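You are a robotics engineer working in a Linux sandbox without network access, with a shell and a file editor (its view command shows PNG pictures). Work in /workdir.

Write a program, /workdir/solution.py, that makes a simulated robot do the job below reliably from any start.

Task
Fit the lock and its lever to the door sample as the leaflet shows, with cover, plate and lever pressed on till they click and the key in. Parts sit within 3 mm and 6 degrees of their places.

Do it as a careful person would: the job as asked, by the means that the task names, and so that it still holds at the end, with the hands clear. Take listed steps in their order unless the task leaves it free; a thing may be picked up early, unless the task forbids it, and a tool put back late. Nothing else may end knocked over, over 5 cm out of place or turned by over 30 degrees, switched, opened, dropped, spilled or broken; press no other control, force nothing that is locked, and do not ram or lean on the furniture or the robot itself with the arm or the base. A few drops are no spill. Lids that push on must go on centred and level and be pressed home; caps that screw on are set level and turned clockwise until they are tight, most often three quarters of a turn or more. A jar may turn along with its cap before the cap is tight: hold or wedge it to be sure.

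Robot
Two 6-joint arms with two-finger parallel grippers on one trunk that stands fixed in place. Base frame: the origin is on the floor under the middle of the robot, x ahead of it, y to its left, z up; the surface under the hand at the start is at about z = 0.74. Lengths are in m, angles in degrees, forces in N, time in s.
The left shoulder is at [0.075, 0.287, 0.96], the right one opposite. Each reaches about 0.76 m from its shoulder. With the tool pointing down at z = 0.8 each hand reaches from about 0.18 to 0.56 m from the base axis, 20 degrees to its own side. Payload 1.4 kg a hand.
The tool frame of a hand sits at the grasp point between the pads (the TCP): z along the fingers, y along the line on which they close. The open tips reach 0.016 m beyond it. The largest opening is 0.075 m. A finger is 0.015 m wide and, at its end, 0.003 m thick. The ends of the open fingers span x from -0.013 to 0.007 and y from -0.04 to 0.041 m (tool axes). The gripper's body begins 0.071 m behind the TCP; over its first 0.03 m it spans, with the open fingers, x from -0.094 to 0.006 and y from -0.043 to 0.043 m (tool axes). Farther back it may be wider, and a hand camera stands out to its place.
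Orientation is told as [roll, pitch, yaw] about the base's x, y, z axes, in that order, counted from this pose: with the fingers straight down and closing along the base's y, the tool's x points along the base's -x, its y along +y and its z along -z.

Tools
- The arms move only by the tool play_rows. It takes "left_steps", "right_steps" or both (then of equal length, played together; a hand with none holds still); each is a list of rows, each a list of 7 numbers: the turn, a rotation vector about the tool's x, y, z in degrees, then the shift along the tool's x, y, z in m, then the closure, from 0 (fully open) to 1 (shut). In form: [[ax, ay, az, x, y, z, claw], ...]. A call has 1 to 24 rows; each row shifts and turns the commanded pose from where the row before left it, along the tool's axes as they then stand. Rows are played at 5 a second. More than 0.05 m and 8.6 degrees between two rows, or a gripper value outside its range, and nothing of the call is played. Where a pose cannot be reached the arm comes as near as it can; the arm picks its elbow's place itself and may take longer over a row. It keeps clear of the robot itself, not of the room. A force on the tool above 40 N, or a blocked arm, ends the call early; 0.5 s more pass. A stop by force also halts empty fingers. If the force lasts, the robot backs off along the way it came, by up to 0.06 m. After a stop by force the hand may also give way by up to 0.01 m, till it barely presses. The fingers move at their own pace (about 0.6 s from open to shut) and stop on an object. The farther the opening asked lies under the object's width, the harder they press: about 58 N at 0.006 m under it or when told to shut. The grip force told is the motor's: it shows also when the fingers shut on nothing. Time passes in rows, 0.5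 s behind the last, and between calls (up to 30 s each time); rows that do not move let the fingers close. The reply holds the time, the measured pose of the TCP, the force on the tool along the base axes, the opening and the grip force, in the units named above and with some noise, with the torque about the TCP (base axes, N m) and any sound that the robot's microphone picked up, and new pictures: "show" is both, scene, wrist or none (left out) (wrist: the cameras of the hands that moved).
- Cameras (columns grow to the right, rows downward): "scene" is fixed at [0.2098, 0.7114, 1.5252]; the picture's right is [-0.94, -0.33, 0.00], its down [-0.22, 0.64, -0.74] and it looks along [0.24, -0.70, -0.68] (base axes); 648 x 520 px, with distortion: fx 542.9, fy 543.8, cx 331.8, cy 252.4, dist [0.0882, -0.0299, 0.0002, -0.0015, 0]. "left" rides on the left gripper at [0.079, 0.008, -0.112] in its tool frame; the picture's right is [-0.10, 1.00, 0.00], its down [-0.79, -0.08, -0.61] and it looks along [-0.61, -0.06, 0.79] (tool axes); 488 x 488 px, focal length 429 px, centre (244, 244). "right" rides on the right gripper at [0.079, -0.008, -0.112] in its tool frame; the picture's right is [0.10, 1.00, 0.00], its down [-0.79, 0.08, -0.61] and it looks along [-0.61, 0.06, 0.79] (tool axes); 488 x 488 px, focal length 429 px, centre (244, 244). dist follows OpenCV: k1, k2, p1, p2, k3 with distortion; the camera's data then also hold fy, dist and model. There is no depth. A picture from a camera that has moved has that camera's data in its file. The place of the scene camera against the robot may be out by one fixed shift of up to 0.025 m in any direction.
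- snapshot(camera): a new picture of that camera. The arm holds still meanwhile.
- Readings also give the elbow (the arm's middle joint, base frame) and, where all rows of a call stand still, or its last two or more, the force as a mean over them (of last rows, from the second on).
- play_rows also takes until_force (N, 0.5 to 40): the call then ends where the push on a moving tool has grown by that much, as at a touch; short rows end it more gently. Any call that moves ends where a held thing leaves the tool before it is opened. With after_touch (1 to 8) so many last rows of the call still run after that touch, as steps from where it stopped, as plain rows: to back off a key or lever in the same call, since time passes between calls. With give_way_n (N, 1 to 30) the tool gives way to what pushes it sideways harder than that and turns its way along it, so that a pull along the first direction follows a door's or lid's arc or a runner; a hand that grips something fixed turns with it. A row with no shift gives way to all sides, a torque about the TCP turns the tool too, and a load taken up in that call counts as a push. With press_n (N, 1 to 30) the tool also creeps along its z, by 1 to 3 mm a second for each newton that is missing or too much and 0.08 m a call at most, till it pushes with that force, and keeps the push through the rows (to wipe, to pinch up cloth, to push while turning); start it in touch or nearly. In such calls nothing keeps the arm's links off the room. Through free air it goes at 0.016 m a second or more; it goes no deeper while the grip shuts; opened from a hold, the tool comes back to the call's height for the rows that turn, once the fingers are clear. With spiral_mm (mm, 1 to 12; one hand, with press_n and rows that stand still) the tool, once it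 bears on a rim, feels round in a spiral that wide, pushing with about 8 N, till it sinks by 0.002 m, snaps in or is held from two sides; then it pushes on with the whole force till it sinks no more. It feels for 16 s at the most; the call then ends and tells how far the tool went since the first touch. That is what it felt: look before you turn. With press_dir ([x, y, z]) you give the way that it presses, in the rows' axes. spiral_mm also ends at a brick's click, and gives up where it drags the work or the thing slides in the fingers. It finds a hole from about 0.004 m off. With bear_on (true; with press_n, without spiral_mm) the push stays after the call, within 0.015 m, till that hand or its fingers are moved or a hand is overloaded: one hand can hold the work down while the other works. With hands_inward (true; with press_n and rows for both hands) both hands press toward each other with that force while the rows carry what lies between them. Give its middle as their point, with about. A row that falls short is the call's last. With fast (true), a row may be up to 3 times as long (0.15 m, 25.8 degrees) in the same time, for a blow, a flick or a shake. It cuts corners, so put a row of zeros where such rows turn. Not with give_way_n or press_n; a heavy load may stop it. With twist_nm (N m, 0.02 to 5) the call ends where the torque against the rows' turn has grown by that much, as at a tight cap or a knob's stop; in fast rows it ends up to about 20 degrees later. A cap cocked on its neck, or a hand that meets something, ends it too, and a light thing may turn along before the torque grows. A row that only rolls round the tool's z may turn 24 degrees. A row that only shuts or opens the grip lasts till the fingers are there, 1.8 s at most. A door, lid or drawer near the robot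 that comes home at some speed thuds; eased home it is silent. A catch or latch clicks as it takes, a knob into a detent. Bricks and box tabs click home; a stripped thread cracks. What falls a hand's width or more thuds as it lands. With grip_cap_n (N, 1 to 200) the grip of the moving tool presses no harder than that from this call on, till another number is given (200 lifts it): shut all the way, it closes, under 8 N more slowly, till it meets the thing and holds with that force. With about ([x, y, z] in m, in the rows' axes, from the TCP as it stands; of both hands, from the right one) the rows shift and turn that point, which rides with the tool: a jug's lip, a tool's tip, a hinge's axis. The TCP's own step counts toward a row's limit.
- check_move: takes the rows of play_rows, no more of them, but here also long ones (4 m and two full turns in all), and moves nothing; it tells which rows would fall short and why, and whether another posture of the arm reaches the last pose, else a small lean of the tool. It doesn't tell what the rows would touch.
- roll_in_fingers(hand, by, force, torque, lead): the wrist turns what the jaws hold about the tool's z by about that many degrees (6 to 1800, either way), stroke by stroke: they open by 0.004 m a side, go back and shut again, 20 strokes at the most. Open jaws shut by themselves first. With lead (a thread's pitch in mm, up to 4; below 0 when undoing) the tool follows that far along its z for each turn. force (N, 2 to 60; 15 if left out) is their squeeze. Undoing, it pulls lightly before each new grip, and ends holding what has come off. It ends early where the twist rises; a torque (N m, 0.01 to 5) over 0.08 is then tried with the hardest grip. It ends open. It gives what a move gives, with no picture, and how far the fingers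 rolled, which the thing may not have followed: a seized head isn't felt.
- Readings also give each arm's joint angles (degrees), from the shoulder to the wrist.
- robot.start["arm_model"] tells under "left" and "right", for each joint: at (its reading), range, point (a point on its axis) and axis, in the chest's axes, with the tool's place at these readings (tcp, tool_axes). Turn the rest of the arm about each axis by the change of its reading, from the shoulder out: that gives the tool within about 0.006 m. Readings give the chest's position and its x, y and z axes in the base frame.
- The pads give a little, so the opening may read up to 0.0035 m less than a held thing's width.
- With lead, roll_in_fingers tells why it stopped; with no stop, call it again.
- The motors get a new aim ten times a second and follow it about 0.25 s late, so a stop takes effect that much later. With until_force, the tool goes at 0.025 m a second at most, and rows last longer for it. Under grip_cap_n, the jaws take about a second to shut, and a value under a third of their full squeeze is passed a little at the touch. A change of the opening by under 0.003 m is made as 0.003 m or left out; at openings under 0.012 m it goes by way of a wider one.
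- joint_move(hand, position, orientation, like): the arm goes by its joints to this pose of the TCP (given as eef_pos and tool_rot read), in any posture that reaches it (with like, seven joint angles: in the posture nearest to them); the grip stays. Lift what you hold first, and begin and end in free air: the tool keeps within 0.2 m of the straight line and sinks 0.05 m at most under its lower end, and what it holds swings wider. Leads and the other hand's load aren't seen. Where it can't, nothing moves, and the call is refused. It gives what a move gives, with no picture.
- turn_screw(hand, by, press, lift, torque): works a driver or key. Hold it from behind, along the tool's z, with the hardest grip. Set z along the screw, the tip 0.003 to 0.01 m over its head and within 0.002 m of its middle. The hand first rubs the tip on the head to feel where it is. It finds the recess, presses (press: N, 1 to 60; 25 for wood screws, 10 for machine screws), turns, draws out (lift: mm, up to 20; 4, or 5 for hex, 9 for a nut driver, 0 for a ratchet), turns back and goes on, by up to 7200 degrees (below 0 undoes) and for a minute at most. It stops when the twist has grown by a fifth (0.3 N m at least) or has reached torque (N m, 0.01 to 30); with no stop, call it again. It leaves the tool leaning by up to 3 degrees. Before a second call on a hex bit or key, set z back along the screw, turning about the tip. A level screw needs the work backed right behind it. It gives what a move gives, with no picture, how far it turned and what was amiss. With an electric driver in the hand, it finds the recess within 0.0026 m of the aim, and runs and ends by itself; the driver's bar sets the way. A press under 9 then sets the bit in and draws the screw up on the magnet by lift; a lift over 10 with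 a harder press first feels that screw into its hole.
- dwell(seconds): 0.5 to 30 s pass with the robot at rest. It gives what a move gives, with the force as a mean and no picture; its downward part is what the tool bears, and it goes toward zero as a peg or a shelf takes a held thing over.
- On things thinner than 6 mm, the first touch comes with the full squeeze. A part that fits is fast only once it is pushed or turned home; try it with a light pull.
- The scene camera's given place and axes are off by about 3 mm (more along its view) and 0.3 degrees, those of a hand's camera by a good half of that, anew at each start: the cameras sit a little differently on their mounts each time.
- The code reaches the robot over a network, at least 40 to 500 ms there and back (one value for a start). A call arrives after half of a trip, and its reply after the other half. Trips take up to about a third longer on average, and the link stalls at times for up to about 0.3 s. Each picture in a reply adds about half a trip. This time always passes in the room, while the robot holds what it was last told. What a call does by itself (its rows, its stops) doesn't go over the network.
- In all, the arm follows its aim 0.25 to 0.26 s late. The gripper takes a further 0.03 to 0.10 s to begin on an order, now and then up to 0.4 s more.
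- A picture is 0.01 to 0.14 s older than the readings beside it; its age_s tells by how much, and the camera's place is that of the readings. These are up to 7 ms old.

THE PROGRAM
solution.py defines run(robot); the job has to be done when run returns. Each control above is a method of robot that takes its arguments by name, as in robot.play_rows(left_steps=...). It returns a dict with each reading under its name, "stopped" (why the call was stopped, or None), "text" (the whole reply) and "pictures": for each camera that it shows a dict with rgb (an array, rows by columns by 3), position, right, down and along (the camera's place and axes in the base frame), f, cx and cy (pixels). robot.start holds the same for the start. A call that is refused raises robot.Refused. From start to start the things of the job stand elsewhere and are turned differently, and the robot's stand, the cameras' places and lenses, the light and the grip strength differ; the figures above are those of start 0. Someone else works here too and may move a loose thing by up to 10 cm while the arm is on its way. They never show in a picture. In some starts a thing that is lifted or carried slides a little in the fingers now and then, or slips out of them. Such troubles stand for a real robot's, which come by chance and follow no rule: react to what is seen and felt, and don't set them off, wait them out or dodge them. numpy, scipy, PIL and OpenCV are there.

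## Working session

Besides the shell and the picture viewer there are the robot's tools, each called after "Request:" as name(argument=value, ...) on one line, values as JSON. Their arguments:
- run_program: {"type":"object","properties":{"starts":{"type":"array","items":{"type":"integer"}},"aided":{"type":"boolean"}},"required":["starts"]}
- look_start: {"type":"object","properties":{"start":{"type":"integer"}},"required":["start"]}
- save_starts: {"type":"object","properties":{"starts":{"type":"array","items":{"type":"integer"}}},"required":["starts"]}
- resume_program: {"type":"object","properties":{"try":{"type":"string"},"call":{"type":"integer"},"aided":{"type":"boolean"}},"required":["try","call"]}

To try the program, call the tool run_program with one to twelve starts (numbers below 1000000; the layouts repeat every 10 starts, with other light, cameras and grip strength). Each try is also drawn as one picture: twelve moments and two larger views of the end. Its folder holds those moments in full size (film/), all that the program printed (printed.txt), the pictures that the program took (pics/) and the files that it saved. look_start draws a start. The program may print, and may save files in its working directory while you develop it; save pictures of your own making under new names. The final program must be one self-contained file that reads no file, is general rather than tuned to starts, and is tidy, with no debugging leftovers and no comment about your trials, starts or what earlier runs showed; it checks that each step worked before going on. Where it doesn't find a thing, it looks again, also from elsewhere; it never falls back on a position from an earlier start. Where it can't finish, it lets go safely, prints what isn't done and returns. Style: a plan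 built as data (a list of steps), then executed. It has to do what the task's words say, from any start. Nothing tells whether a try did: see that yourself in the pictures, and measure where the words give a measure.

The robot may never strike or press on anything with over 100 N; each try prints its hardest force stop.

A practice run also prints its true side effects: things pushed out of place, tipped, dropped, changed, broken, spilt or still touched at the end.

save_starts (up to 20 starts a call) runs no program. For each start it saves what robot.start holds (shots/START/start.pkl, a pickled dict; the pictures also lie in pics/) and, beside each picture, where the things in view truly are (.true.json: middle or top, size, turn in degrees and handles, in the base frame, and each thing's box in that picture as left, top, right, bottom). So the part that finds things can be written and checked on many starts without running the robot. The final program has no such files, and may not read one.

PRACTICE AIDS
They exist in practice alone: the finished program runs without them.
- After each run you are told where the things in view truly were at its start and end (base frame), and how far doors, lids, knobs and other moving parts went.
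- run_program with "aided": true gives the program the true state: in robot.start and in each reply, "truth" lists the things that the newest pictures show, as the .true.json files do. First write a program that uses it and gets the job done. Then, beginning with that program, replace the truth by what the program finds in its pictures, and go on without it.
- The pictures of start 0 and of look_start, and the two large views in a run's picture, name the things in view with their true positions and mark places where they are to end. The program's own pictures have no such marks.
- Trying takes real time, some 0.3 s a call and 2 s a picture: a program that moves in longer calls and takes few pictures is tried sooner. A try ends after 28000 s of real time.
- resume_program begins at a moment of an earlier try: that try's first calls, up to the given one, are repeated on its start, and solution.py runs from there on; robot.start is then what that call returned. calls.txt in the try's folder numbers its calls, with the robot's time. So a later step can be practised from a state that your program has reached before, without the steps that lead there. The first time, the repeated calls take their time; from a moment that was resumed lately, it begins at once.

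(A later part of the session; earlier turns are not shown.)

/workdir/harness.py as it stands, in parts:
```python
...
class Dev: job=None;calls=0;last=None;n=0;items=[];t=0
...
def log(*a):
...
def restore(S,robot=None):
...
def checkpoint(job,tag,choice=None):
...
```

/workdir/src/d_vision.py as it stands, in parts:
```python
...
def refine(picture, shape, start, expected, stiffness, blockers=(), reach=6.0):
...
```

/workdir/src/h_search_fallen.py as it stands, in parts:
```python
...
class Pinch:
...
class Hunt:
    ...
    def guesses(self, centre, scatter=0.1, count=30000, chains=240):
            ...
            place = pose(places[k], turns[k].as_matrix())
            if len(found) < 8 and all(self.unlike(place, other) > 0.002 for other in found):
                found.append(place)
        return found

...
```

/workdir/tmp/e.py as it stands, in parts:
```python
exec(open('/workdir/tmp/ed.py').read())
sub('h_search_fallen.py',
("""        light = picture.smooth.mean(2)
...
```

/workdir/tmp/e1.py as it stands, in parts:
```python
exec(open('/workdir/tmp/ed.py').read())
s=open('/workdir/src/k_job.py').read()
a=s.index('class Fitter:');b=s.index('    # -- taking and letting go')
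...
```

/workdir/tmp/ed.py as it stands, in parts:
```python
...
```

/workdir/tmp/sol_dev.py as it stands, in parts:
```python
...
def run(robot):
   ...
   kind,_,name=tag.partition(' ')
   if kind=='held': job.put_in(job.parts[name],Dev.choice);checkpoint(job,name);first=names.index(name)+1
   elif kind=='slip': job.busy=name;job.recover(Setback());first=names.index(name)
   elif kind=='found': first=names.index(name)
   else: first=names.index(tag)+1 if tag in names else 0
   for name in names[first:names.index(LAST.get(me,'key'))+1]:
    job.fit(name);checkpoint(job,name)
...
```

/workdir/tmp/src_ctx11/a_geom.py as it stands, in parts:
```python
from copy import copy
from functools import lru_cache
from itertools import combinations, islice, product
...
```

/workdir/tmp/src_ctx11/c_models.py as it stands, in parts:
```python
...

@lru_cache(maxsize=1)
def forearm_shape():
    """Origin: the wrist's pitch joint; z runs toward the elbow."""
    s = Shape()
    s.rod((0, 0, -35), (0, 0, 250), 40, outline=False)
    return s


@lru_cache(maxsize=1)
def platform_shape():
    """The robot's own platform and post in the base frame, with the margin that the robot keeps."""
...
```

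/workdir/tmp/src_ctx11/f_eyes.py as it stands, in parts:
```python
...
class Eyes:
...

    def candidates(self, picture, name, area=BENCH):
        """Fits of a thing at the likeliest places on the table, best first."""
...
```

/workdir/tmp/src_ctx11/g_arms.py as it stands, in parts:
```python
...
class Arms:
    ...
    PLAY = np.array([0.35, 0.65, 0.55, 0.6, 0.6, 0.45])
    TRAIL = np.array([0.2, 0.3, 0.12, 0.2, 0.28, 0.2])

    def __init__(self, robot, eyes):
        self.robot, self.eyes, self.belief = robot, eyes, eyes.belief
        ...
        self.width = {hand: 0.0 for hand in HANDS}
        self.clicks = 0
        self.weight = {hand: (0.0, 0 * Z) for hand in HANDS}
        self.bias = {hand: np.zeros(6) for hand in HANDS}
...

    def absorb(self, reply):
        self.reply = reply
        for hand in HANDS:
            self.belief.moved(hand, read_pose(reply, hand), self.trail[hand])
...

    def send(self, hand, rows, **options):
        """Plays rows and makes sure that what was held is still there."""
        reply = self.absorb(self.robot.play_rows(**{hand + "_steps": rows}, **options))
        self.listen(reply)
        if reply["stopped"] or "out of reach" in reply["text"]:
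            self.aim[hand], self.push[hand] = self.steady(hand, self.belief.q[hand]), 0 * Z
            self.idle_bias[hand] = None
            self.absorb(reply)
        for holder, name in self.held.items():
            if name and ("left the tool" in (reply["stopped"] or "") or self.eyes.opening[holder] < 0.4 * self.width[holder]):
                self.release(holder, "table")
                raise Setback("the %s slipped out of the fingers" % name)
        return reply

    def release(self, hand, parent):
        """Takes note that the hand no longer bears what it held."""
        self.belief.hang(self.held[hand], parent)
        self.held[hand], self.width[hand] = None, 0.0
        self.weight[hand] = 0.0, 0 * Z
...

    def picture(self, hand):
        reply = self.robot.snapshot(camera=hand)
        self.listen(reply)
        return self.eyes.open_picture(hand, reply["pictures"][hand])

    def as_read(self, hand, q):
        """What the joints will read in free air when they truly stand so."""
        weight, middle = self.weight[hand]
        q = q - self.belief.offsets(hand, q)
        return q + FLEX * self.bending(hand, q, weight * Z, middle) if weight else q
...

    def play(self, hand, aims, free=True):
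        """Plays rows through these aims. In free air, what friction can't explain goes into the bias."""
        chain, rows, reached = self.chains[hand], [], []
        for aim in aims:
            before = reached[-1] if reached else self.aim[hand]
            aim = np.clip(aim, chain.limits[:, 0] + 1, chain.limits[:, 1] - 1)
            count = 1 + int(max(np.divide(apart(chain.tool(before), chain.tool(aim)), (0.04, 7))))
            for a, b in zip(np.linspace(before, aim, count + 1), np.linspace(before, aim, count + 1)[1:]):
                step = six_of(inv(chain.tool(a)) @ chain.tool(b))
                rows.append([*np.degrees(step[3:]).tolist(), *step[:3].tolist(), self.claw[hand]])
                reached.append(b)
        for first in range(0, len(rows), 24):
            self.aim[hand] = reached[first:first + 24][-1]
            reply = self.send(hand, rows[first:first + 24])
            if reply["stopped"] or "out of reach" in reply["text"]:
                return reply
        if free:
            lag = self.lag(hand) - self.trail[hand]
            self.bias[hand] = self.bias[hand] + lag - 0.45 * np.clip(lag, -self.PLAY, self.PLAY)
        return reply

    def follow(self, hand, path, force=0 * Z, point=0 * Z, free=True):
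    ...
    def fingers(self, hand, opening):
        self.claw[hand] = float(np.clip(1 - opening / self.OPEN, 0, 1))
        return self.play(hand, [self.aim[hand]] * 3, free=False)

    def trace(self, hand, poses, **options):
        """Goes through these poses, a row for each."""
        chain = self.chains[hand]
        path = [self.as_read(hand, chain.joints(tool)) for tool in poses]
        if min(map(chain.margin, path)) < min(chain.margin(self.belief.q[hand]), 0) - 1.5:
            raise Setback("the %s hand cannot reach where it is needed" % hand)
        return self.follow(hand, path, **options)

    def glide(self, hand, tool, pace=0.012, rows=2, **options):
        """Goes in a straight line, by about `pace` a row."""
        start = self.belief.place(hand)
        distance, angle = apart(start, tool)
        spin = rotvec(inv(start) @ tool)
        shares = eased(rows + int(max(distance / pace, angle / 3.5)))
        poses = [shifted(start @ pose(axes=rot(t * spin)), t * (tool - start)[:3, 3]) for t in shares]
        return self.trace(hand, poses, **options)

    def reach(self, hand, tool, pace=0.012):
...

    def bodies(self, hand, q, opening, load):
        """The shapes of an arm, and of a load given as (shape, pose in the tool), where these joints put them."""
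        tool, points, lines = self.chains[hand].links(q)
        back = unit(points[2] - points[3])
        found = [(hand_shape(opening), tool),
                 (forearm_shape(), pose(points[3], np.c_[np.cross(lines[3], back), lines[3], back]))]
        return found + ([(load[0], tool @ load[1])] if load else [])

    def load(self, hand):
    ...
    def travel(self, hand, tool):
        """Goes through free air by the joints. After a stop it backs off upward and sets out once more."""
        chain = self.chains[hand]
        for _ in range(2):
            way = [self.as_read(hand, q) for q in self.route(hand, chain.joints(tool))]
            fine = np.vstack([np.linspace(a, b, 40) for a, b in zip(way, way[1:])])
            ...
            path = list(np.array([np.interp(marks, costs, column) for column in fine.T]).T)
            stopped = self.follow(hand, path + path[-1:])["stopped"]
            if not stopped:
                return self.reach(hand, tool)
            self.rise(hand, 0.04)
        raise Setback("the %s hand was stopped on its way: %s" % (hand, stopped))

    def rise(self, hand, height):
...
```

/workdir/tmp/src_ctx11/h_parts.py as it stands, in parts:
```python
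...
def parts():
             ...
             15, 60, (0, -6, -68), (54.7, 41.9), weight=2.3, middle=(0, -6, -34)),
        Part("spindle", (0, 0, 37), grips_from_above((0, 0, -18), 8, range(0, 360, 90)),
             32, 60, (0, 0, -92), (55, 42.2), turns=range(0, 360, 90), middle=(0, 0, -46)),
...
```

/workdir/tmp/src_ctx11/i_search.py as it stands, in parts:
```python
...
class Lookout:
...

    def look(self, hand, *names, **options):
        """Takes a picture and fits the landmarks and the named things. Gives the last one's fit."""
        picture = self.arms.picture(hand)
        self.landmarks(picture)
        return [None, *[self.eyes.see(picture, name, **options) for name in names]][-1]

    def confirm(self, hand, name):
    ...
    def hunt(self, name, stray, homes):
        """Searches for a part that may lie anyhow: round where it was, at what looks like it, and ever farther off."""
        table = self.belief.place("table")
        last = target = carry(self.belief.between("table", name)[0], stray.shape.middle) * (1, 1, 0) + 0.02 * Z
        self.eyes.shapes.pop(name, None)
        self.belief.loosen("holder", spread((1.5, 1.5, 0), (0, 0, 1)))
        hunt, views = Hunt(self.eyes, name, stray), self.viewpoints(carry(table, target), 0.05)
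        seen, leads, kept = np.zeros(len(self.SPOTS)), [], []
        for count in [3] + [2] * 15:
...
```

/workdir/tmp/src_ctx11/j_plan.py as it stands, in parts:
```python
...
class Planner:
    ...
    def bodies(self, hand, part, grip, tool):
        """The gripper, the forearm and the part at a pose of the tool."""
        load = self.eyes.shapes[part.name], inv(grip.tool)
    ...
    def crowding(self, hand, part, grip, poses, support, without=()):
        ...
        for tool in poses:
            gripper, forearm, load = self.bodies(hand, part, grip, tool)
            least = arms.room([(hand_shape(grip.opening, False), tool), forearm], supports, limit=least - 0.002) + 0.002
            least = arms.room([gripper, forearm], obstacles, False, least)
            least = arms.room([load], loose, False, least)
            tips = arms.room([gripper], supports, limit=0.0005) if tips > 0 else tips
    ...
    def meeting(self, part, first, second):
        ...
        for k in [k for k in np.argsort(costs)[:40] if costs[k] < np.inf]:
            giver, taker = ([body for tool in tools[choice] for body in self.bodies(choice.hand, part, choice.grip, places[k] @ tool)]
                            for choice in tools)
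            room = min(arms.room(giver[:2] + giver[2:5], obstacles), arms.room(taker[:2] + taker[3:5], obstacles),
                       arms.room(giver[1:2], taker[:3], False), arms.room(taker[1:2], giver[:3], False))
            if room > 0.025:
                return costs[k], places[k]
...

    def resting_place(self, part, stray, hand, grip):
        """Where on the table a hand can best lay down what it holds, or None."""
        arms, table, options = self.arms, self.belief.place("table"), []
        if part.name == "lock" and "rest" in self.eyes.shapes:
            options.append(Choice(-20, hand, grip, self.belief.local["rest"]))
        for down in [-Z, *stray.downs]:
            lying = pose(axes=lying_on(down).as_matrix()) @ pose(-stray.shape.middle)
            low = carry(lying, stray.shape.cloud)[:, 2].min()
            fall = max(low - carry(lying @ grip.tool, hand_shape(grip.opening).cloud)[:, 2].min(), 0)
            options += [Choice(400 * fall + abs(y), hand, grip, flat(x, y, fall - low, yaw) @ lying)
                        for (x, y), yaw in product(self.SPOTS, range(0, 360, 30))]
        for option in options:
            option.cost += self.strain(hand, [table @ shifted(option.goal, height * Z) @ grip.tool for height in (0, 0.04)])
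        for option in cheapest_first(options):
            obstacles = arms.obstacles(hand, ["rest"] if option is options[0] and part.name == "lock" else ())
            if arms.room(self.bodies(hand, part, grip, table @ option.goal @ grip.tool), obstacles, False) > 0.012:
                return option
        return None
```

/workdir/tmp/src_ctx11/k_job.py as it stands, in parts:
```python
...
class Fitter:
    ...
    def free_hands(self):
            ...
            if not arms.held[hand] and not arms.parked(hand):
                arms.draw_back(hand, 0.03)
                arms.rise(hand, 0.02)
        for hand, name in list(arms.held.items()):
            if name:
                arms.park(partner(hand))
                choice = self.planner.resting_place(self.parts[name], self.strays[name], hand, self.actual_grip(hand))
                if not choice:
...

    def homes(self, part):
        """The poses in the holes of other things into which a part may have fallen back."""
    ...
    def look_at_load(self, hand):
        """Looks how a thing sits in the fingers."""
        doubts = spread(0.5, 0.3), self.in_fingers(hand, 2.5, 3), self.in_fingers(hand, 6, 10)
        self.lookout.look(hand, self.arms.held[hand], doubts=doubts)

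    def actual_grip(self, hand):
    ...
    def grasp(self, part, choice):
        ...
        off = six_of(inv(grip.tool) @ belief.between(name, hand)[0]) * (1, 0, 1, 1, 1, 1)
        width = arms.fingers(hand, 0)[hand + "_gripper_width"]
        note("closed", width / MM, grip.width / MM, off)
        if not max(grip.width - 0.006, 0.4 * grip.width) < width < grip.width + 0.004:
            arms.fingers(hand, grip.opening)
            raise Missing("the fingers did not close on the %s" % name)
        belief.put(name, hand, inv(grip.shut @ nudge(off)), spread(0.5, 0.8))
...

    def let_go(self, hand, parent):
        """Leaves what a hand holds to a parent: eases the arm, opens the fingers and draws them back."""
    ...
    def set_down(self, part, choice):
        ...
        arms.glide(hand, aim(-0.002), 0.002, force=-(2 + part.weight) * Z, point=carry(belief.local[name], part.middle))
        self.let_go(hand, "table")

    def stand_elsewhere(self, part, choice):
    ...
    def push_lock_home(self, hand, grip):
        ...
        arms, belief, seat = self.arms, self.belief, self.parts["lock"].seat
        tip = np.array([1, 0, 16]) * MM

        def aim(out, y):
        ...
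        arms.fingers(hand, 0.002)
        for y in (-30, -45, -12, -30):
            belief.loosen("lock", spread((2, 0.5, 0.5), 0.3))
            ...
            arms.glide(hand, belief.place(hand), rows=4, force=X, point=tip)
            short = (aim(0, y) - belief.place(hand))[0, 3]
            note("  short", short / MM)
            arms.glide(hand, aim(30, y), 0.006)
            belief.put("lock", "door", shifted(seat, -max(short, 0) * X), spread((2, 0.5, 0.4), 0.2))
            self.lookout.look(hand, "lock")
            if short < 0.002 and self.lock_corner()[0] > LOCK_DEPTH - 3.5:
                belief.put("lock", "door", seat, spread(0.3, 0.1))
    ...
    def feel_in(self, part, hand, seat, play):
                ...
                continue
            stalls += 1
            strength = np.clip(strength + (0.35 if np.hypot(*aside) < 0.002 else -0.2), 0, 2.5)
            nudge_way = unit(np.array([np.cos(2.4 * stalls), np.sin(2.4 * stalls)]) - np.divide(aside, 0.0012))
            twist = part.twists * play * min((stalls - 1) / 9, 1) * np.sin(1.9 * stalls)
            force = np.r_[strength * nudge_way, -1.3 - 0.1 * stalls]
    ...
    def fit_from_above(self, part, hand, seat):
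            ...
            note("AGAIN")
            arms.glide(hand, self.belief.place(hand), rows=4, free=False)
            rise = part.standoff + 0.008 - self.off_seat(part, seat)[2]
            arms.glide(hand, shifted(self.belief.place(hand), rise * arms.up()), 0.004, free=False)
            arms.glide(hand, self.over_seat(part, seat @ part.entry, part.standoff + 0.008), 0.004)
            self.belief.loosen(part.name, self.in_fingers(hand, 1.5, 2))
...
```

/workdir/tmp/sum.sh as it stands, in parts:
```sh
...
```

```bash
cd /workdir && cp -r src tmp/src_ctx12 && python - <<'E'
import sys;sys.path.insert(0,'tmp')
from ed import sub
sub('a_geom.py',("from copy import copy\n","from contextlib import suppress\nfrom copy import copy\n"))
sub('c_models.py',('''@lru_cache(maxsize=1)
def platform_shape():''','''@lru_cache(maxsize=1)
def wrist_shape():
    """The motor of the wrist's side joint. Origin: where the last two axes meet; z runs along the motor."""
    s = Shape()
    s.rod((0, 0, 0), (0, 0, 105), 33, outline=False)
    return s


@lru_cache(maxsize=1)
def platform_shape():'''))
sub('g_arms.py',
('''        self.clicks = 0
''','''        self.clicks, self.hindrances = 0, 0
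'''),
('''    def send(self, hand, rows, **options):
        """Plays rows and makes sure that what was held is still there."""
        reply = self.absorb(self.robot.play_rows(**{hand + "_steps": rows}, **options))
        self.listen(reply)
        if reply["stopped"] or "out of reach" in reply["text"]:
            self.aim[hand], self.push[hand] = self.steady(hand, self.belief.q[hand]), 0 * Z
            self.idle_bias[hand] = None
            self.absorb(reply)
''','''    def send(self, hand, rows):
        """Plays rows and makes sure that what was held is still there. Tells whether the arm went unhindered."""
        reply = self.absorb(self.robot.play_rows(**{hand + "_steps": rows}))
        self.listen(reply)
        q, cut_short = self.belief.q[hand], reply["stopped"] or "out of reach" in reply["text"]
        if cut_short:
            self.aim[hand] = q if reply["stopped"] else self.steady(hand, q)
            self.push[hand], self.idle_bias[hand] = 0 * Z, None
            self.absorb(reply)
'''),
('''                raise Setback("the %s slipped out of the fingers" % name)
        return reply
''','''                raise Setback("the %s slipped out of the fingers" % name)
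        self.hindrances = self.hindrances + 1 if cut_short or "leant on" in reply["text"] else 0
        if self.hindrances > 3:
            self.hindrances = 0
            raise Setback("the %s arm is hindered again and again" % hand)
        return not self.hindrances
'''),
('''    def absorb(self, reply):
        self.reply = reply
''','''    def absorb(self, reply):
'''),
('''    def play(self, hand, aims, free=True):
        """Plays rows through these aims. In free air, what friction can't explain goes into the bias."""
        chain, rows, reached = self.chains[hand], [], []
        for aim in aims:
            before = reached[-1] if reached else self.aim[hand]
            aim = np.clip(aim, chain.limits[:, 0] + 1, chain.limits[:, 1] - 1)
            count = 1 + int(max(np.divide(apart(chain.tool(before), chain.tool(aim)), (0.04, 7))))
            for a, b in zip(np.linspace(before, aim, count + 1), np.linspace(before, aim, count + 1)[1:]):
                step = six_of(inv(chain.tool(a)) @ chain.tool(b))
                rows.append([*np.degrees(step[3:]).tolist(), *step[:3].tolist(), self.claw[hand]])
                reached.append(b)
        for first in range(0, len(rows), 24):
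            self.aim[hand] = reached[first:first + 24][-1]
            reply = self.send(hand, rows[first:first + 24])
            if reply["stopped"] or "out of reach" in reply["text"]:
                return reply
        if free:
            lag = self.lag(hand) - self.trail[hand]
            self.bias[hand] = self.bias[hand] + lag - 0.45 * np.clip(lag, -self.PLAY, self.PLAY)
        return reply
''','''    def rows(self, hand, before, aim):
        """The rows that lead from one aim to another, each with the aim that it ends at."""
        step = six_of(inv(self.chains[hand].tool(before)) @ self.chains[hand].tool(aim))
        if np.linalg.norm(step[:3]) < 0.04 and np.linalg.norm(step[3:]) < np.radians(7):
            return [([*np.degrees(step[3:]).tolist(), *step[:3].tolist(), self.claw[hand]], aim)]
        return self.rows(hand, before, (before + aim) / 2) + self.rows(hand, (before + aim) / 2, aim)

    def play(self, hand, aims, free=True):
        """Plays rows through these aims. In free air, what friction can't explain goes into the bias."""
        limits = self.chains[hand].limits
        aims = [self.aim[hand], *np.clip(aims, limits[:, 0] + 1, limits[:, 1] - 1)]
        rows, reached = zip(*[row for before, aim in zip(aims, aims[1:]) for row in self.rows(hand, before, aim)])
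        for first in range(0, len(rows), 24):
            self.aim[hand] = reached[first:first + 24][-1]
            if not self.send(hand, list(rows[first:first + 24])):
                return False
        if free:
            lag = self.lag(hand) - self.trail[hand]
            bias = self.bias[hand] + lag - 0.45 * np.clip(lag, -self.PLAY, self.PLAY)
            self.bias[hand] = np.clip(bias, -self.MOST_BIAS, self.MOST_BIAS)
            self.aim[hand] = self.aim[hand] + self.bias[hand] - bias
        return True
'''),
('''    TRAIL = np.array([0.2, 0.3, 0.12, 0.2, 0.28, 0.2])
''','''    TRAIL = np.array([0.2, 0.3, 0.12, 0.2, 0.28, 0.2])
    MOST_BIAS = 3.0
'''),
('''        return self.play(hand, [self.aim[hand]] * 3, free=False)

    def trace(self, hand, poses, **options):
        """Goes through these poses, a row for each."""
        chain = self.chains[hand]
        path = [self.as_read(hand, chain.joints(tool)) for tool in poses]
        if min(map(chain.margin, path)) < min(chain.margin(self.belief.q[hand]), 0) - 1.5:
            raise Setback("the %s hand cannot reach where it is needed" % hand)
        return self.follow(hand, path, **options)
''','''        self.play(hand, [self.aim[hand]] * 3, free=False)
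        return self.eyes.opening[hand]

    def insist(self, hand, poses):
        """Makes sure that these poses are within reach and that the last one keeps the arm off platform and table."""
        chain, now = self.chains[hand], self.belief.joints(hand)
        path = chain.joints(np.array(poses))
        margins = [chain.margin(self.as_read(hand, q)) for q in (now, *path)]
        rooms = [self.room(self.bodies(hand, q, self.eyes.opening[hand], None, False), [(platform_shape(), np.eye(4))], limit=0)
                 for q in (now, path[-1])]
        if min(margins) < min(margins[0], 0) - 1.5 or rooms[1] < rooms[0] - 0.002:
            note("INSIST", min(margins), rooms)
            raise Setback("the %s hand cannot reach where it is needed" % hand)

    def trace(self, hand, poses, **options):
        """Goes through these poses, a row for each."""
        self.insist(hand, poses)
        return self.follow(hand, [self.as_read(hand, self.chains[hand].joints(tool)) for tool in poses], **options)
'''),
('''    def bodies(self, hand, q, opening, load):
        """The shapes of an arm, and of a load given as (shape, pose in the tool), where these joints put them."""
        tool, points, lines = self.chains[hand].links(q)
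        back = unit(points[2] - points[3])
        found = [(hand_shape(opening), tool),
                 (forearm_shape(), pose(points[3], np.c_[np.cross(lines[3], back), lines[3], back]))]
        return found + ([(load[0], tool @ load[1])] if load else [])
''','''    def bodies(self, hand, q, opening, load, tips=True):
        """The shapes of hand, forearm, wrist and a load given as (shape, pose in the tool), where these joints put them."""
        tool, points, lines = self.chains[hand].links(q)
        links = (forearm_shape(), points[3], unit(points[2] - points[3])), (wrist_shape(), points[4], lines[4])
        arm = [(shape, pose(point, np.c_[np.cross(lines[3], axis), lines[3], axis])) for shape, point, axis in links]
        return [(hand_shape(opening, tips), tool), *arm] + ([(load[0], tool @ load[1])] if load else [])
'''),
('''        """Goes through free air by the joints. After a stop it backs off upward and sets out once more."""
        chain = self.chains[hand]
        for _ in range(2):
''','''        """Goes through free air by the joints. If it is hindered, it backs off upward and sets out once more."""
        chain = self.chains[hand]
        self.insist(hand, [tool])
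        for _ in range(2):
'''),
('''            stopped = self.follow(hand, path + path[-1:])["stopped"]
            if not stopped:
                return self.reach(hand, tool)
            self.rise(hand, 0.04)
        raise Setback("the %s hand was stopped on its way: %s" % (hand, stopped))
''','''            if self.follow(hand, path + path[-1:]) or apart(self.belief.place(hand), tool)[0] < 0.015:
                return self.reach(hand, tool)
            self.rise(hand, 0.04)
        raise Setback("the %s arm was hindered on its way" % hand)
'''))
sub('j_plan.py',
('"""The gripper, the forearm and the part at a pose of the tool."""','"""The hand, the forearm, the wrist and the part at a pose of the tool."""'),
('''            gripper, forearm, load = self.bodies(hand, part, grip, tool)
            least = arms.room([(hand_shape(grip.opening, False), tool), forearm], supports, limit=least - 0.002) + 0.002
            least = arms.room([gripper, forearm], obstacles, False, least)
''','''            gripper, *arm, load = self.bodies(hand, part, grip, tool)
            least = arms.room([(hand_shape(grip.opening, False), tool), *arm], supports, limit=least - 0.002) + 0.002
            least = arms.room([gripper, *arm], obstacles, False, least)
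'''),
('''            giver, taker = ([body for tool in tools[choice] for body in self.bodies(choice.hand, part, choice.grip, places[k] @ tool)]
                            for choice in tools)
            room = min(arms.room(giver[:2] + giver[2:5], obstacles), arms.room(taker[:2] + taker[3:5], obstacles),
                       arms.room(giver[1:2], taker[:3], False), arms.room(taker[1:2], giver[:3], False))
''','''            giver, leaving, taker, coming = [self.bodies(choice.hand, part, choice.grip, places[k] @ tool)
                                             for choice in tools for tool in tools[choice]]
            room = min(arms.room(giver + leaving[:-1] + taker[:-1] + coming[:-1], obstacles),
                       arms.room(giver[1:-1], taker, False), arms.room(taker[1:-1], giver, False))
'''))
s=open('src/j_plan.py').read();i=s.index('    def resting_place')
s=s[:i]+'''    def resting_place(self, part, stray, hand, grip):
        """Where a hand can best lay down what it holds, or None. The lock goes on the door, its front over the edge."""
        table, options, found = self.belief.place("table"), [], []
        for y, pitch in product((0, -40, 40), range(0, 17, 4)) if part.name == "lock" else ():
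            place = pose(np.array([-22, y, 7]) * MM) @ about(LEADING_CORNER - 7 * Z, turn(Y, pitch))
            options.append(Choice(pitch - 40, hand, grip, self.belief.local["door"] @ place))
        for down in [-Z, *stray.downs]:
            lying = pose(axes=lying_on(down).as_matrix()) @ pose(-stray.shape.middle)
            low = carry(lying, stray.shape.cloud)[:, 2].min()
            fall = max(low + 0.003 - carry(lying @ grip.tool, hand_shape(grip.opening).cloud)[:, 2].min(), 0)
            options += [Choice(400 * fall + 10 * abs(y), hand, grip, flat(x, y, fall - low, yaw) @ lying)
                        for (x, y), yaw in product(self.SPOTS, range(0, 360, 30))]
        for option in options:
            option.cost += self.strain(hand, [table @ shifted(option.goal, height * Z) @ grip.tool for height in (0, 0.04)])
        for option in cheapest_first(options):
            hovering = stray.shape, table @ shifted(option.goal, 0.015 * Z)
            if len(found) < 12 and self.arms.room([hovering], self.arms.obstacles(hand), False) > 0.012:
                option.cost += self.crowding(hand, part, grip, [table @ option.goal @ grip.tool], ["door"])
                found = cheapest_first(found + [option])
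        return found[0] if found else None
'''
open('src/j_plan.py','w').write(s)
sub('h_parts.py',("grips_from_above((0, 0, -18), 8,","grips_from_above((0, 0, -22), 8,"))
sub('f_eyes.py',('''    def candidates(self, picture, name, area=BENCH):''','''    def see_slide(self, picture, name, doubt):
        """A straight bar looks much the same when it has slid down along itself, so such poses are tried one by one."""
        expected, blockers = self.belief.between(picture.camera, name)[0], self.blockers(picture, name)
        slides = [pose(-length * MM * Z) for length in (0, 4, 6, 8, 10, 12, 14)]
        merits = [refine(picture, self.shapes[name], *[expected @ slide] * 2, np.linalg.inv(doubt), blockers, 3.0).merit
                  for slide in slides]
        if max(merits) > merits[0] + 1.5:
            note("SLID", np.array(merits))
            self.belief.local[name] = self.belief.local[name] @ slides[np.argmax(merits)]
            self.belief.loosen(name, 4 * doubt)
            self.see(picture, name)

    def candidates(self, picture, name, area=BENCH):'''))
sub('i_search.py',
('''    def look(self, hand, *names, **options):
        """Takes a picture and fits the landmarks and the named things. Gives the last one's fit."""
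        picture = self.arms.picture(hand)
        self.landmarks(picture)
        return [None, *[self.eyes.see(picture, name, **options) for name in names]][-1]
''','''    def picture(self, hand):
        """Takes a picture and fits the landmarks in it."""
        picture = self.arms.picture(hand)
        self.landmarks(picture)
        return picture

    def look(self, hand, name, **options):
        return self.eyes.see(self.picture(hand), name, **options)
'''),
('''        picture = self.arms.picture(hand)
        self.landmarks(picture)
        fit = self.eyes.see(picture, name, (spread(0.5''','''        picture = self.picture(hand)
        fit = self.eyes.see(picture, name, (spread(0.5'''),
('''        table = self.belief.place("table")
        last = target = carry(self.belief.between("table", name)[0], stray.shape.middle) * (1, 1, 0) + 0.02 * Z
''','''        table, kept = self.belief.place("table"), [self.belief.between("table", name)[0]]
        last = target = carry(kept[0], stray.shape.middle) * (1, 1, 0) + 0.02 * Z
'''),
("seen, leads, kept = np.zeros(len(self.SPOTS)), [], []","seen, leads = np.zeros(len(self.SPOTS)), []"))
sub('h_search_fallen.py',('''            if len(found) < 8 and all(self.unlike(place, other) > 0.002 for other in found):
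''','''            near = [other for other in found if np.linalg.norm(carry(other, self.shape.middle) - carry(place, self.shape.middle)) < 0.03]
            if len(found) < 10 and len(near) < 6 and all(self.unlike(place, other) > 0.002 for other in near):
'''))
sub('k_job.py',
('''                arms.draw_back(hand, 0.03)
                arms.rise(hand, 0.02)
        for hand, name in list(arms.held.items()):
            if name:
                arms.park(partner(hand))
''','''                with suppress(Setback):
                    arms.draw_back(hand, 0.03)
                    arms.rise(hand, 0.02)
        for hand, name in list(arms.held.items()):
            if name:
                self.draw_out(self.parts[name], hand)
                arms.park(partner(hand))
'''),
('''    def homes(self, part):''','''    def draw_out(self, part, hand):
        """Eases the arm and draws a held part straight back, if it is on the way into its seat."""
        arms, belief = self.arms, self.belief
        off = (belief.between("door", part.name)[0] - part.seat)[:3, 3]
        back = part.standoff + 0.008 + off @ part.way
        if back > 0.004 and np.linalg.norm(np.cross(off, part.way)) < 0.02:
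            arms.glide(hand, belief.place(hand), rows=4, free=False)
            arms.glide(hand, shifted(belief.place(hand), -back * belief.place("door")[:3, :3] @ part.way), 0.004, free=False)

    def homes(self, part):'''),
('''        doubts = spread(0.5, 0.3), self.in_fingers(hand, 2.5, 3), self.in_fingers(hand, 6, 10)
        self.lookout.look(hand, self.arms.held[hand], doubts=doubts)
''','''        name, picture = self.arms.held[hand], self.lookout.picture(hand)
        self.eyes.see(picture, name, (spread(0.5, 0.3), self.in_fingers(hand, 2.5, 3), self.in_fingers(hand, 6, 10)))
        if name == "spindle":
            self.eyes.see_slide(picture, name, self.in_fingers(hand, 0.7, 1) + spread(0.2, 0.2))
'''),
('''arms.fingers(hand, 0)[hand + "_gripper_width"]''','''arms.fingers(hand, 0)'''),
('''    def let_go(self, hand, parent):''','''    def let_go(self, hand, parent, wider=0.0):'''),
('''        arms.fingers(hand, grip.opening)
        arms.reach(''','''        arms.fingers(hand, grip.opening + wider)
        arms.reach('''),
('''        self.let_go(hand, "table")
''','''        self.let_go(hand, "table", 0.03 if name == "lock" and self.grips[hand] in part.grips else 0.0)
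'''),
('''        tip = np.array([1, 0, 16]) * MM
''','''        tip = max(hand_shape(0.002).cloud, key=lambda corner: grip.tool[0, :3] @ corner)
'''),
('''        for y in (-30, -45, -12, -30):''','''        for y, allowed in ((-30, 1.2), (-45, 1.8), (-12, 2.4), (-30, 3)):'''),
('''            short = (aim(0, y) - belief.place(hand))[0, 3]
            note("  short", short / MM)
''','''            short = (aim(0, y) - belief.place(hand))[0, 3] / MM
            note("  short", short)
'''),
('''shifted(seat, -max(short, 0) * X)''','''shifted(seat, -max(short, 0) * MM * X)'''),
('''if short < 0.002 and self.lock_corner()[0] > LOCK_DEPTH - 3.5:''','''if short < allowed and self.lock_corner()[0] > LOCK_DEPTH - 3 - allowed:'''),
('''            stalls += 1
''','''            stalls += 1
            if stalls == 4:
                self.look_at_load(hand)
'''),
('''            arms.glide(hand, self.belief.place(hand), rows=4, free=False)
            rise = part.standoff + 0.008 - self.off_seat(part, seat)[2]
            arms.glide(hand, shifted(self.belief.place(hand), rise * arms.up()), 0.004, free=False)
''','''            self.draw_out(part, hand)
'''))
E
grep -n "\.reply\|fingers(hand.*\[" src/*.py harness.py tmp/drop.py; grep -n "lookout.look\|self.look(" src/*.py
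```

```text
src/k_job.py:361:            self.lookout.look(hand, "lock")
src/k_job.py:373:            self.lookout.look(hand, "lock")
src/k_job.py:468:        seen = self.lookout.look(choice.hand, part.name, doubts=(spread(0.5, 0.3), spread((0.5, 0.5, 5), 1)))
```

```bash
cd /workdir && python - <<'E'
import sys;sys.path.insert(0,'tmp')
from ed import sub
sub('g_arms.py',("or rooms[1] < rooms[0] - 0.002:","or rooms[1] < min(rooms[0] - 0.0003, -0.002):"))
E
cp tmp/sol_dev.py solution.py; printf '044_start43/ck_107.pkl\n044_start46/ck_30.pkl\n044_start62/ck_110.pkl\n' > resume.txt
cat > tmp/drops.py <<'E'
DROPS={}
LAST={43:'spindle',46:'cylinder',62:'cylinder'}
E
python -c "exec(open('solution.py').read())"
```

```text
(no output)
```

Request:
resume_program(try="044_start46", call=30)

```text
start 46: the program ran to its end; ended at 128 s after 12 calls; force stops 0; side effects: none; picture: runs/046_start46/film.png
truly, at the start (base frame, m): mortise lock middle [0.589, 0.288, 0.771], turned -108.0 degrees; lock cylinder middle [0.559, -0.255, 0.774], turned 136.0 degrees; square spindle middle [0.29, -0.372, 0.791], turned -62.0 degrees; handle rose middle [0.359, -0.352, 0.769], turned -62.0 degrees; door key middle [0.354, -0.491, 0.772], turned -62.0 degrees; rose cover middle [0.39, 0.169, 0.745], turned -144.0 degrees; keyhole plate middle [0.293, -0.012, 0.744], turned -53.0 degrees; door lever middle [0.457, -0.436, 0.798], turned -62.0 degrees; fittings holder middle [0.361, -0.419, 0.768], turned -62.0 degrees
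truly, at the end (base frame, m): mortise lock middle [0.487, -0.054, 0.814], turned -90.0 degrees; lock cylinder middle [0.559, -0.255, 0.774], turned 136.0 degrees; square spindle middle [0.29, -0.372, 0.791], turned -62.0 degrees; handle rose middle [0.359, -0.352, 0.769], turned -62.0 degrees; door key middle [0.354, -0.491, 0.772], turned -62.0 degrees; keyhole plate middle [0.293, -0.012, 0.744], turned -53.0 degrees; door lever middle [0.457, -0.436, 0.798], turned -62.0 degrees; fittings holder middle [0.361, -0.419, 0.768], turned -62.0 degrees; drain grate middle [0.431, 0.485, 0.76], turned -90.0 degrees; grate rest middle [0.431, 0.485, 0.749], turned -90.0 degrees; dip tube middle [0.535, 0.482, 0.761], turned -90.0 degrees; drain frame middle [0.435, 0.615, 0.76], turned -90.0 degrees
```

Request:
resume_program(try="044_start43", call=107)

```text
start 43: the program ran to its end; ended at 351 s after 65 calls; force stops 0; side effects: none; picture: runs/047_start43/film.png
truly, at the start (base frame, m): mortise lock middle [0.61, 0.215, 0.771], turned -94.0 degrees; lock cylinder middle [0.596, -0.238, 0.774], turned -128.0 degrees; square spindle middle [0.437, -0.283, 0.791], turned -88.0 degrees; handle rose middle [0.507, -0.295, 0.769], turned -88.0 degrees; door key middle [0.442, -0.417, 0.772], turned -88.0 degrees; rose cover middle [0.458, 0.278, 0.745], turned 146.0 degrees; keyhole plate middle [0.345, -0.101, 0.744], turned -118.0 degrees; door lever middle [0.558, -0.413, 0.798], turned -88.0 degrees; fittings holder middle [0.479, -0.356, 0.768], turned -88.0 degrees; lock rest middle [0.62, 0.215, 0.752], turned -94.0 degrees
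truly, at the end (base frame, m): mortise lock middle [0.509, -0.055, 0.786], turned -90.0 degrees; lock cylinder middle [0.53, -0.105, 0.786], turned -90.0 degrees; square spindle middle [0.53, -0.025, 0.798], turned -91.0 degrees; handle rose middle [0.507, -0.295, 0.769], turned -88.0 degrees; door key middle [0.442, -0.417, 0.772], turned -88.0 degrees; rose cover middle [0.458, 0.278, 0.745], turned 146.0 degrees; door lever middle [0.558, -0.413, 0.798], turned -88.0 degrees; drain grate middle [0.431, 0.485, 0.76], turned -90.0 degrees; grate rest middle [0.431, 0.485, 0.749], turned -90.0 degrees; fittings holder middle [0.479, -0.356, 0.768], turned -88.0 degrees; dip tube middle [0.535, 0.482, 0.761], turned -90.0 degrees; drain frame middle [0.435, 0.615, 0.76], turned -90.0 degrees; trap cup middle [0.542, 0.565, 0.772], turned -90.0 degrees
```

Request:
resume_program(try="044_start62", call=110)

```text
start 62: the program ran to its end; ended at 320 s after 12 calls; force stops 0; side effects: none; picture: runs/048_start62/film.png
truly, at the start (base frame, m): mortise lock middle [0.456, 0.195, 0.771], turned -84.0 degrees; lock cylinder middle [0.672, -0.51, 0.774], turned 144.0 degrees; square spindle middle [0.379, -0.382, 0.791], turned -72.0 degrees; handle rose middle [0.45, -0.374, 0.769], turned -72.0 degrees; door key middle [0.421, -0.51, 0.772], turned -72.0 degrees; rose cover middle [0.571, 0.201, 0.745], turned -119.0 degrees; keyhole plate middle [0.354, -0.073, 0.744], turned 92.0 degrees; door lever middle [0.532, -0.473, 0.798], turned -72.0 degrees; lock rest middle [0.466, 0.196, 0.752], turned -84.0 degrees; fittings holder middle [0.44, -0.44, 0.768], turned -72.0 degrees
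truly, at the end (base frame, m): mortise lock middle [0.486, -0.146, 0.814], turned -91.0 degrees; lock cylinder middle [0.672, -0.51, 0.774], turned 144.0 degrees; square spindle middle [0.379, -0.382, 0.791], turned -72.0 degrees; handle rose middle [0.45, -0.374, 0.769], turned -72.0 degrees; door key middle [0.421, -0.51, 0.772], turned -72.0 degrees; rose cover middle [0.571, 0.201, 0.745], turned -119.0 degrees; keyhole plate middle [0.354, -0.073, 0.744], turned 92.0 degrees; door lever middle [0.532, -0.473, 0.798], turned -72.0 degrees; fittings holder middle [0.44, -0.44, 0.768], turned -72.0 degrees; lock rest middle [0.455, 0.219, 0.752], turned -86.0 degrees
```

```bash
cd /workdir && cut -c1-200 runs/046_start46/log.txt; tail -3 runs/046_start46/printed.txt; echo; cut -c1-200 runs/048_start62/log.txt; bash tmp/sum.sh 047; grep -n -E "SLID|spindle|off" runs/047_start43/log.txt | cut -c1-150 | head -40
```

```text
103.5   pic 11 l door 0.89/74/0.91 s14 [ 0.8  3.9 -3.9 -0.4  0.3  0.1]
103.5   pic 11 l lock 0.72/183 s944 [-0.   0.7 -9.1 -0.1  9.5  0.4]
103.5 INSIST 13.914584974030191 [0, np.float64(-0.015116078399288649)]
103.5 SETBACK the left hand cannot reach where it is needed
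108.3   pic 12 l door 0.72/116/0.76 s12 [-3.4  1.6 -0.7  0.1  0.4  0.2]
108.3   pic 12 l lock 0.72/175 s0 [ 0.1 -0.1 -0.  -0.   0.  -0.1]
108.3   settle [1.6 8.9 2.6] [ 0.4 -0.2  0.5]
110.1   settle [0.4 0.  0.2] [0.2 0.2 0.3]

299.2   pic 36 r door 0.86/106/0.87 s2 [ 0.1  0.7 -0.7  0.3  0.1  0.1]
299.2   pic 36 r lock 0.70/216 s1 [-0.3 -0.3  0.  -0.1  0.1 -0.2]
299.2 INSIST 24.129209931921807 [0, np.float64(-0.004217511746726778)]
299.2 SETBACK the right hand cannot reach where it is needed
302.2   pic 37 r door 0.83/91/0.94 s5 [-1.6 -0.4  0.  -0.1  0.2 -0.2]
302.2   pic 37 r lock 0.68/218 s1 [ 0.4  0.1 -0.1  0.  -0.  -0. ]
302.2   settle [ -1.8 -12.3  -0.2] [ 0.3 -0.3  0.2]
304.3   settle [-0.6 -1.7  0.6] [ 0.2 -0.2  0.3]
== 047_start43 spi:345 
264.2 AGAIN
307.2 AGAIN
350.9 DONE
2:251.3   pic 30 r spindle 0.79/71 s0 [ 0.5  0.1 -0.3 -0.1  0.  -0.1]
3:251.3 SLID [31.6 34.9 34.8 34.4 36.6 36.6 34. ]
4:251.3   pic 30 r spindle 0.90/69 s2 [ 1.   0.1  1.6 -0.1  0.9 -0. ]
9:254.7   pic 31 r spindle 0.91/69 s0 [ 0.3 -0.  -0.1  0.   0.3  0. ]
13:256.7   pic 32 r spindle 0.89/69 s0 [ 0.1 -0.   0.   0.  -0.1 -0. ]
15:259.4   off [-0.5 -1.5 52.8] [-0.3  0.1  0.1]
16:261.6   off [ 2.8  0.8 42.9] [ 0.2 -0.6  0.1]
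17:264.2   off [12.4  7.3 42.4] [ 1.5 -2.6  0. ]
20:269.9   pic 33 r spindle 0.83/67 s55 [-4.  -0.2  0.9 -4.3  1.3  0.3]
25:274.6   pic 34 r spindle 0.80/98 s5 [-0.2  0.3  0.  -0.3  1.2  2.4]
30:279.0   pic 35 r spindle 0.81/68 s2 [-0.9  0.   0.6 -0.1  0.4  0.2]
32:281.6   off [ 6.   2.  57.1] [ 0.4 -1.2 -0.1]
33:283.4   off [ 4.   1.2 56.8] [ 0.1 -0.7 -0.2]
34:285.2   off [ 2.9  1.6 56.6] [ 0.2 -0.5 -0.5]
35:286.9   off [ 2.5  2.1 56.9] [ 0.4 -0.4 -0.7]
37:286.9   pic 36 r spindle 0.81/68 s5 [-0.2  0.1 -0.   0.1  1.2  0.2]
38:289.2   off [ 1.7  1.3 56.7] [-0.1 -0.4  1.7]
39:290.9   off [ 0.7 -0.3 57. ] [ 0.  -0.2 -0.2]
40:292.5   off [-0.1  0.3 56.8] [ 0.3 -0.1 -2.7]
41:294.4   off [ 0.4 -3.8 56.5] [-0.7 -0.2  2.4]
42:296.0   off [ 0.2 -2.  56.4] [-0.2 -0.1  2. ]
43:298.0   off [ 0.9 -0.8 56.9] [-0.1 -0.2 -5.3]
44:299.8   off [-1.5 -2.  56.3] [-0.5  0.   0.8]
45:301.6   off [ 2.7 -0.3 56.4] [-0.1 -0.6  5.4]
46:303.6   off [ 2.  -1.7 56.8] [-0.2 -0.4 -4.3]
47:305.2   off [ 2.7 -0.9 56.8] [-0.1 -0.5 -2.8]
50:311.9   pic 37 r spindle 0.81/66 s28 [ 0.5  0.1 -1.3  2.8  5.3  0.3]
55:316.6   pic 38 r spindle 0.84/63 s3 [ 1.4 -0.1 -0.5  0.1  1.7  0.1]
60:321.0   pic 39 r spindle 0.86/62 s2 [ 0.7 -0.  -0.3  0.1  1.2  0.1]
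64:325.8   off [ 0.2  0.  54.1] [-0.1 -0.4  0.3]
65:327.4   off [-5.5 -1.2 49.2] [-0.4  0.9  0.4]
66:329.4   off [-1.5 -1.1 40.4] [-0.   0.3  0.1]
67:331.9   off [-1.7 -1.9 25.7] [-0.2  0.4 -0.2]
68:334.4   off [-2.7 -1.4  9.6] [-0.2  0.4 -0.1]
69:336.4   off [ 0.3 -0.7  0.5] [-0.2  0.  -0.1]
70:336.4   off [-0.9 -0.7  0.5] [-0.2  0.  -0.1]
72:343.4   pic 40 r spindle 0.70/55 s2 [-0.  -0.5  0.   0.4 -0.  -1.2]
73:343.4   off [0.  0.1 0. ] [ 0.3 -0.  -1. ]
75:345.4 CHECKPOINT 171 spindle
```

```bash
cd /workdir && cat tmp/raw.py; cat > tmp/t1.py <<'E'
exec(open('/workdir/dev.py').read());exec(open('/workdir/harness.py').read())
note=lambda *a:None
import time
S=pickle.load(open('runs/044_start62/ck_110.pkl','rb'));job=restore(S);A=job.arms;B=job.belief
print(B.place('door')[:3,3])
hand='right'
for d,rise in((-12,25),(-12,0),(-8,0),(1.5,0),(50,0)):
    t=job.lock_tool(hand,d,5,rise,3,3) if d<10 else job.lock_tool(hand,d)
    q=A.chains[hand].joints(t)
    print(d,rise,[round(A.room([b],[(platform_shape(),np.eye(4))],False)/MM,1) for b in A.bodies(hand,q,0.02,None,False)],q)
for f in sorted(glob.glob('runs/04[02]_start*/ck_*.pkl')):
    S=pickle.load(open(f,'rb'))
    if S['tag']!='survey': continue
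    job=restore(S);P=job.planner;part=job.parts['lock'];t0=time.time()
    c=P.choose(part,job.belief.place('lock'),P.loose())
    if c:
        t=P.seat_poses(part,c.grip,c.goal)[0];q=job.arms.chains[c.hand].joints(t)
        print(f[5:17],job.belief.place('door')[:2,3],c.hand,'%.1f'%c.cost,c.grip.tool[:3,2],[round(job.arms.room([b],[(platform_shape(),np.eye(4))],False)/MM,1) for b in job.arms.bodies(c.hand,q,0.02,None,False)],'%.1fs'%(time.time()-t0))
    else: print(f,None)
E
python tmp/t1.py
```

```text
exec(open('/workdir/dev.py').read());exec(open('/workdir/harness.py').read())
Eyes.open_picture=_open
def note(*w): pass
def raw(run,n):
    hand,data,S=pickle.load(open(glob.glob(f'/workdir/runs/{run}*/raw/{n:03d}.pkl')[0],'rb'));job=restore(S)
    return job,job.eyes.open_picture(hand,data)
def zoom(pic,c,w,h,k,gamma=.8):
    im=((pic.rgb[:,:,::-1]/255.)**gamma*255).astype('u1');x0=int(np.clip(c[0]-w//2,0,488-w));y0=int(np.clip(c[1]-h//2,0,488-h))
    return cv2.resize(im[y0:y0+h,x0:x0+w],None,fx=k,fy=k,interpolation=cv2.INTER_CUBIC)
[ 0.53 -0.06  0.8 ]
-12 25 [np.float64(16.8), np.float64(0.6), np.float64(25.9)] [-61.15  45.98 128.18 -42.03  24.51  54.81]
-12 0 [np.float64(20.6), np.float64(-3.7), np.float64(28.5)] [-61.19  51.61 126.66 -46.08  24.48  54.75]
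-8 0 [np.float64(24.4), np.float64(-0.8), 30.0] [-60.63  51.88 126.25 -46.75  24.9   55.64]
1.5 0 [30.0, np.float64(6.1), 30.0] [-59.32  52.53 125.2  -48.14  25.9   57.62]
50 0 [30.0, 30.0, 30.0] [-53.01  59.61 114.91 -54.48  27.25  66.29]
042_start72/ [ 0.53 -0.06] left 33.4 [ 0.92  0.21 -0.33] [30.0, 30.0, 30.0] 0.4s
042_start73/ [ 0.52 -0.02] left 24.9 [ 0.94  0.14 -0.31] [np.float64(18.9), np.float64(14.8), np.float64(25.0)] 0.9s
042_start74/ [ 0.56 -0.03] left 26.8 [ 0.95  0.07 -0.31] [30.0, 30.0, 30.0] 0.6s
042_start75/ [ 0.53 -0.02] left 23.5 [ 0.95  0.07 -0.31] [np.float64(21.7), np.float64(9.6), np.float64(28.1)] 1.1s
042_start76/ [ 0.53 -0.02] left 26.4 [ 0.95  0.07 -0.31] [np.float64(23.8), np.float64(10.8), 30.0] 1.0s
042_start77/ [ 0.52 -0.07] left 29.4 [ 0.95  0.07 -0.31] [np.float64(16.9), np.float64(9.1), np.float64(22.9)] 1.1s
042_start78/ [0.58 0.03] left 16.0 [ 0.96 -0.07 -0.27] [30.0, np.float64(28.8), 30.0] 0.6s
042_start79/ [ 0.53 -0.04] left 23.2 [ 0.94  0.14 -0.31] [np.float64(22.5), np.float64(14.4), np.float64(29.0)] 1.0s
042_start80/ [ 0.53 -0.02] left 31.1 [ 0.93  0.14 -0.34] [np.float64(25.1), np.float64(18.3), 30.0] 0.8s
042_start81/ [ 0.53 -0.02] left 20.4 [ 0.96  0.07 -0.27] [np.float64(26.8), np.float64(13.1), 30.0] 1.0s
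042_start82/ [ 0.53 -0.06] left 33.3 [ 0.92  0.21 -0.33] [30.0, 30.0, 30.0] 0.4s
042_start83/ [ 0.52 -0.02] left 25.0 [ 0.94  0.14 -0.31] [np.float64(18.8), np.float64(14.4), np.float64(24.7)] 0.9s
```

```bash
cd /workdir && python - <<'E'
import sys;sys.path.insert(0,'tmp')
from ed import sub
sub('g_arms.py',("min(rooms[0] - 0.0003, -0.002):","min(rooms[0] - 0.0003, -0.006):"))
sub('/workdir/tmp/sol_dev.py',("""   if kind=='held': job.put_in(job.parts[name],Dev.choice);checkpoint(job,name);first=names.index(name)+1
""","""   if kind=='held':
    first=names.index(name)
    try: job.put_in(job.parts[name],Dev.choice)
    except Setback as e: log('TROUBLE',e);job.recover(e)
"""))
E
cp tmp/sol_dev.py solution.py
```

```text
(no output)
```

Request:
resume_program(try="044_start46", call=30)

```text
start 46: the program ran to its end; ended at 212 s after 63 calls; force stops 0; side effects: none; picture: runs/049_start46/film.png
truly, at the start (base frame, m): mortise lock middle [0.589, 0.288, 0.771], turned -108.0 degrees; lock cylinder middle [0.559, -0.255, 0.774], turned 136.0 degrees; square spindle middle [0.29, -0.372, 0.791], turned -62.0 degrees; handle rose middle [0.359, -0.352, 0.769], turned -62.0 degrees; door key middle [0.354, -0.491, 0.772], turned -62.0 degrees; rose cover middle [0.39, 0.169, 0.745], turned -144.0 degrees; keyhole plate middle [0.293, -0.012, 0.744], turned -53.0 degrees; door lever middle [0.457, -0.436, 0.798], turned -62.0 degrees; fittings holder middle [0.361, -0.419, 0.768], turned -62.0 degrees
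truly, at the end (base frame, m): mortise lock middle [0.509, -0.055, 0.786], turned -90.0 degrees; lock cylinder middle [0.53, -0.105, 0.786], turned -90.0 degrees; square spindle middle [0.29, -0.372, 0.791], turned -62.0 degrees; handle rose middle [0.359, -0.352, 0.769], turned -62.0 degrees; door key middle [0.354, -0.491, 0.772], turned -62.0 degrees; keyhole plate middle [0.293, -0.012, 0.744], turned -53.0 degrees; door lever middle [0.457, -0.436, 0.798], turned -62.0 degrees; fittings holder middle [0.361, -0.419, 0.768], turned -62.0 degrees; drain grate middle [0.431, 0.485, 0.76], turned -90.0 degrees; grate rest middle [0.431, 0.485, 0.749], turned -90.0 degrees; dip tube middle [0.535, 0.482, 0.761], turned -90.0 degrees; drain frame middle [0.435, 0.615, 0.76], turned -90.0 degrees; trap cup middle [0.542, 0.565, 0.772], turned -90.0 degrees
```

Request:
resume_program(try="044_start62", call=110)

```text
start 62: the program ran to its end; ended at 421 s after 78 calls; force stops 0; side effects: none; picture: runs/050_start62/film.png
truly, at the start (base frame, m): mortise lock middle [0.456, 0.195, 0.771], turned -84.0 degrees; lock cylinder middle [0.672, -0.51, 0.774], turned 144.0 degrees; square spindle middle [0.379, -0.382, 0.791], turned -72.0 degrees; handle rose middle [0.45, -0.374, 0.769], turned -72.0 degrees; door key middle [0.421, -0.51, 0.772], turned -72.0 degrees; rose cover middle [0.571, 0.201, 0.745], turned -119.0 degrees; keyhole plate middle [0.354, -0.073, 0.744], turned 92.0 degrees; door lever middle [0.532, -0.473, 0.798], turned -72.0 degrees; lock rest middle [0.466, 0.196, 0.752], turned -84.0 degrees; fittings holder middle [0.44, -0.44, 0.768], turned -72.0 degrees
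truly, at the end (base frame, m): mortise lock middle [0.509, -0.105, 0.786], turned -90.0 degrees; lock cylinder middle [0.53, -0.155, 0.786], turned -90.0 degrees; square spindle middle [0.379, -0.382, 0.791], turned -72.0 degrees; handle rose middle [0.45, -0.374, 0.769], turned -72.0 degrees; door key middle [0.421, -0.51, 0.772], turned -72.0 degrees; rose cover middle [0.571, 0.201, 0.745], turned -119.0 degrees; keyhole plate middle [0.354, -0.073, 0.744], turned 92.0 degrees; door lever middle [0.532, -0.473, 0.798], turned -72.0 degrees; drain grate middle [0.431, 0.435, 0.76], turned -90.0 degrees; grate rest middle [0.431, 0.435, 0.749], turned -90.0 degrees; fittings holder middle [0.44, -0.44, 0.768], turned -72.0 degrees; lock rest middle [0.455, 0.219, 0.752], turned -86.0 degrees; drain frame middle [0.435, 0.565, 0.76], turned -90.0 degrees; dip tube middle [0.535, 0.432, 0.761], turned -90.0 degrees; trap cup middle [0.542, 0.515, 0.772], turned -90.0 degrees
```

```bash
cd /workdir && bash tmp/sum.sh 049; bash tmp/sum.sh 050; grep -h short runs/049*/log.txt runs/050*/log.txt | cut -c1-200
```

```text
== 049_start46 loc:139 cyl:204 
211.5 DONE
== 050_start62 loc:332 cyl:413 
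354.6 TROUBLE the fingers did not close on the cylinder
421.0 DONE
135.8   short -1.4660151938492016
329.5   short 0.2640612203627102
```

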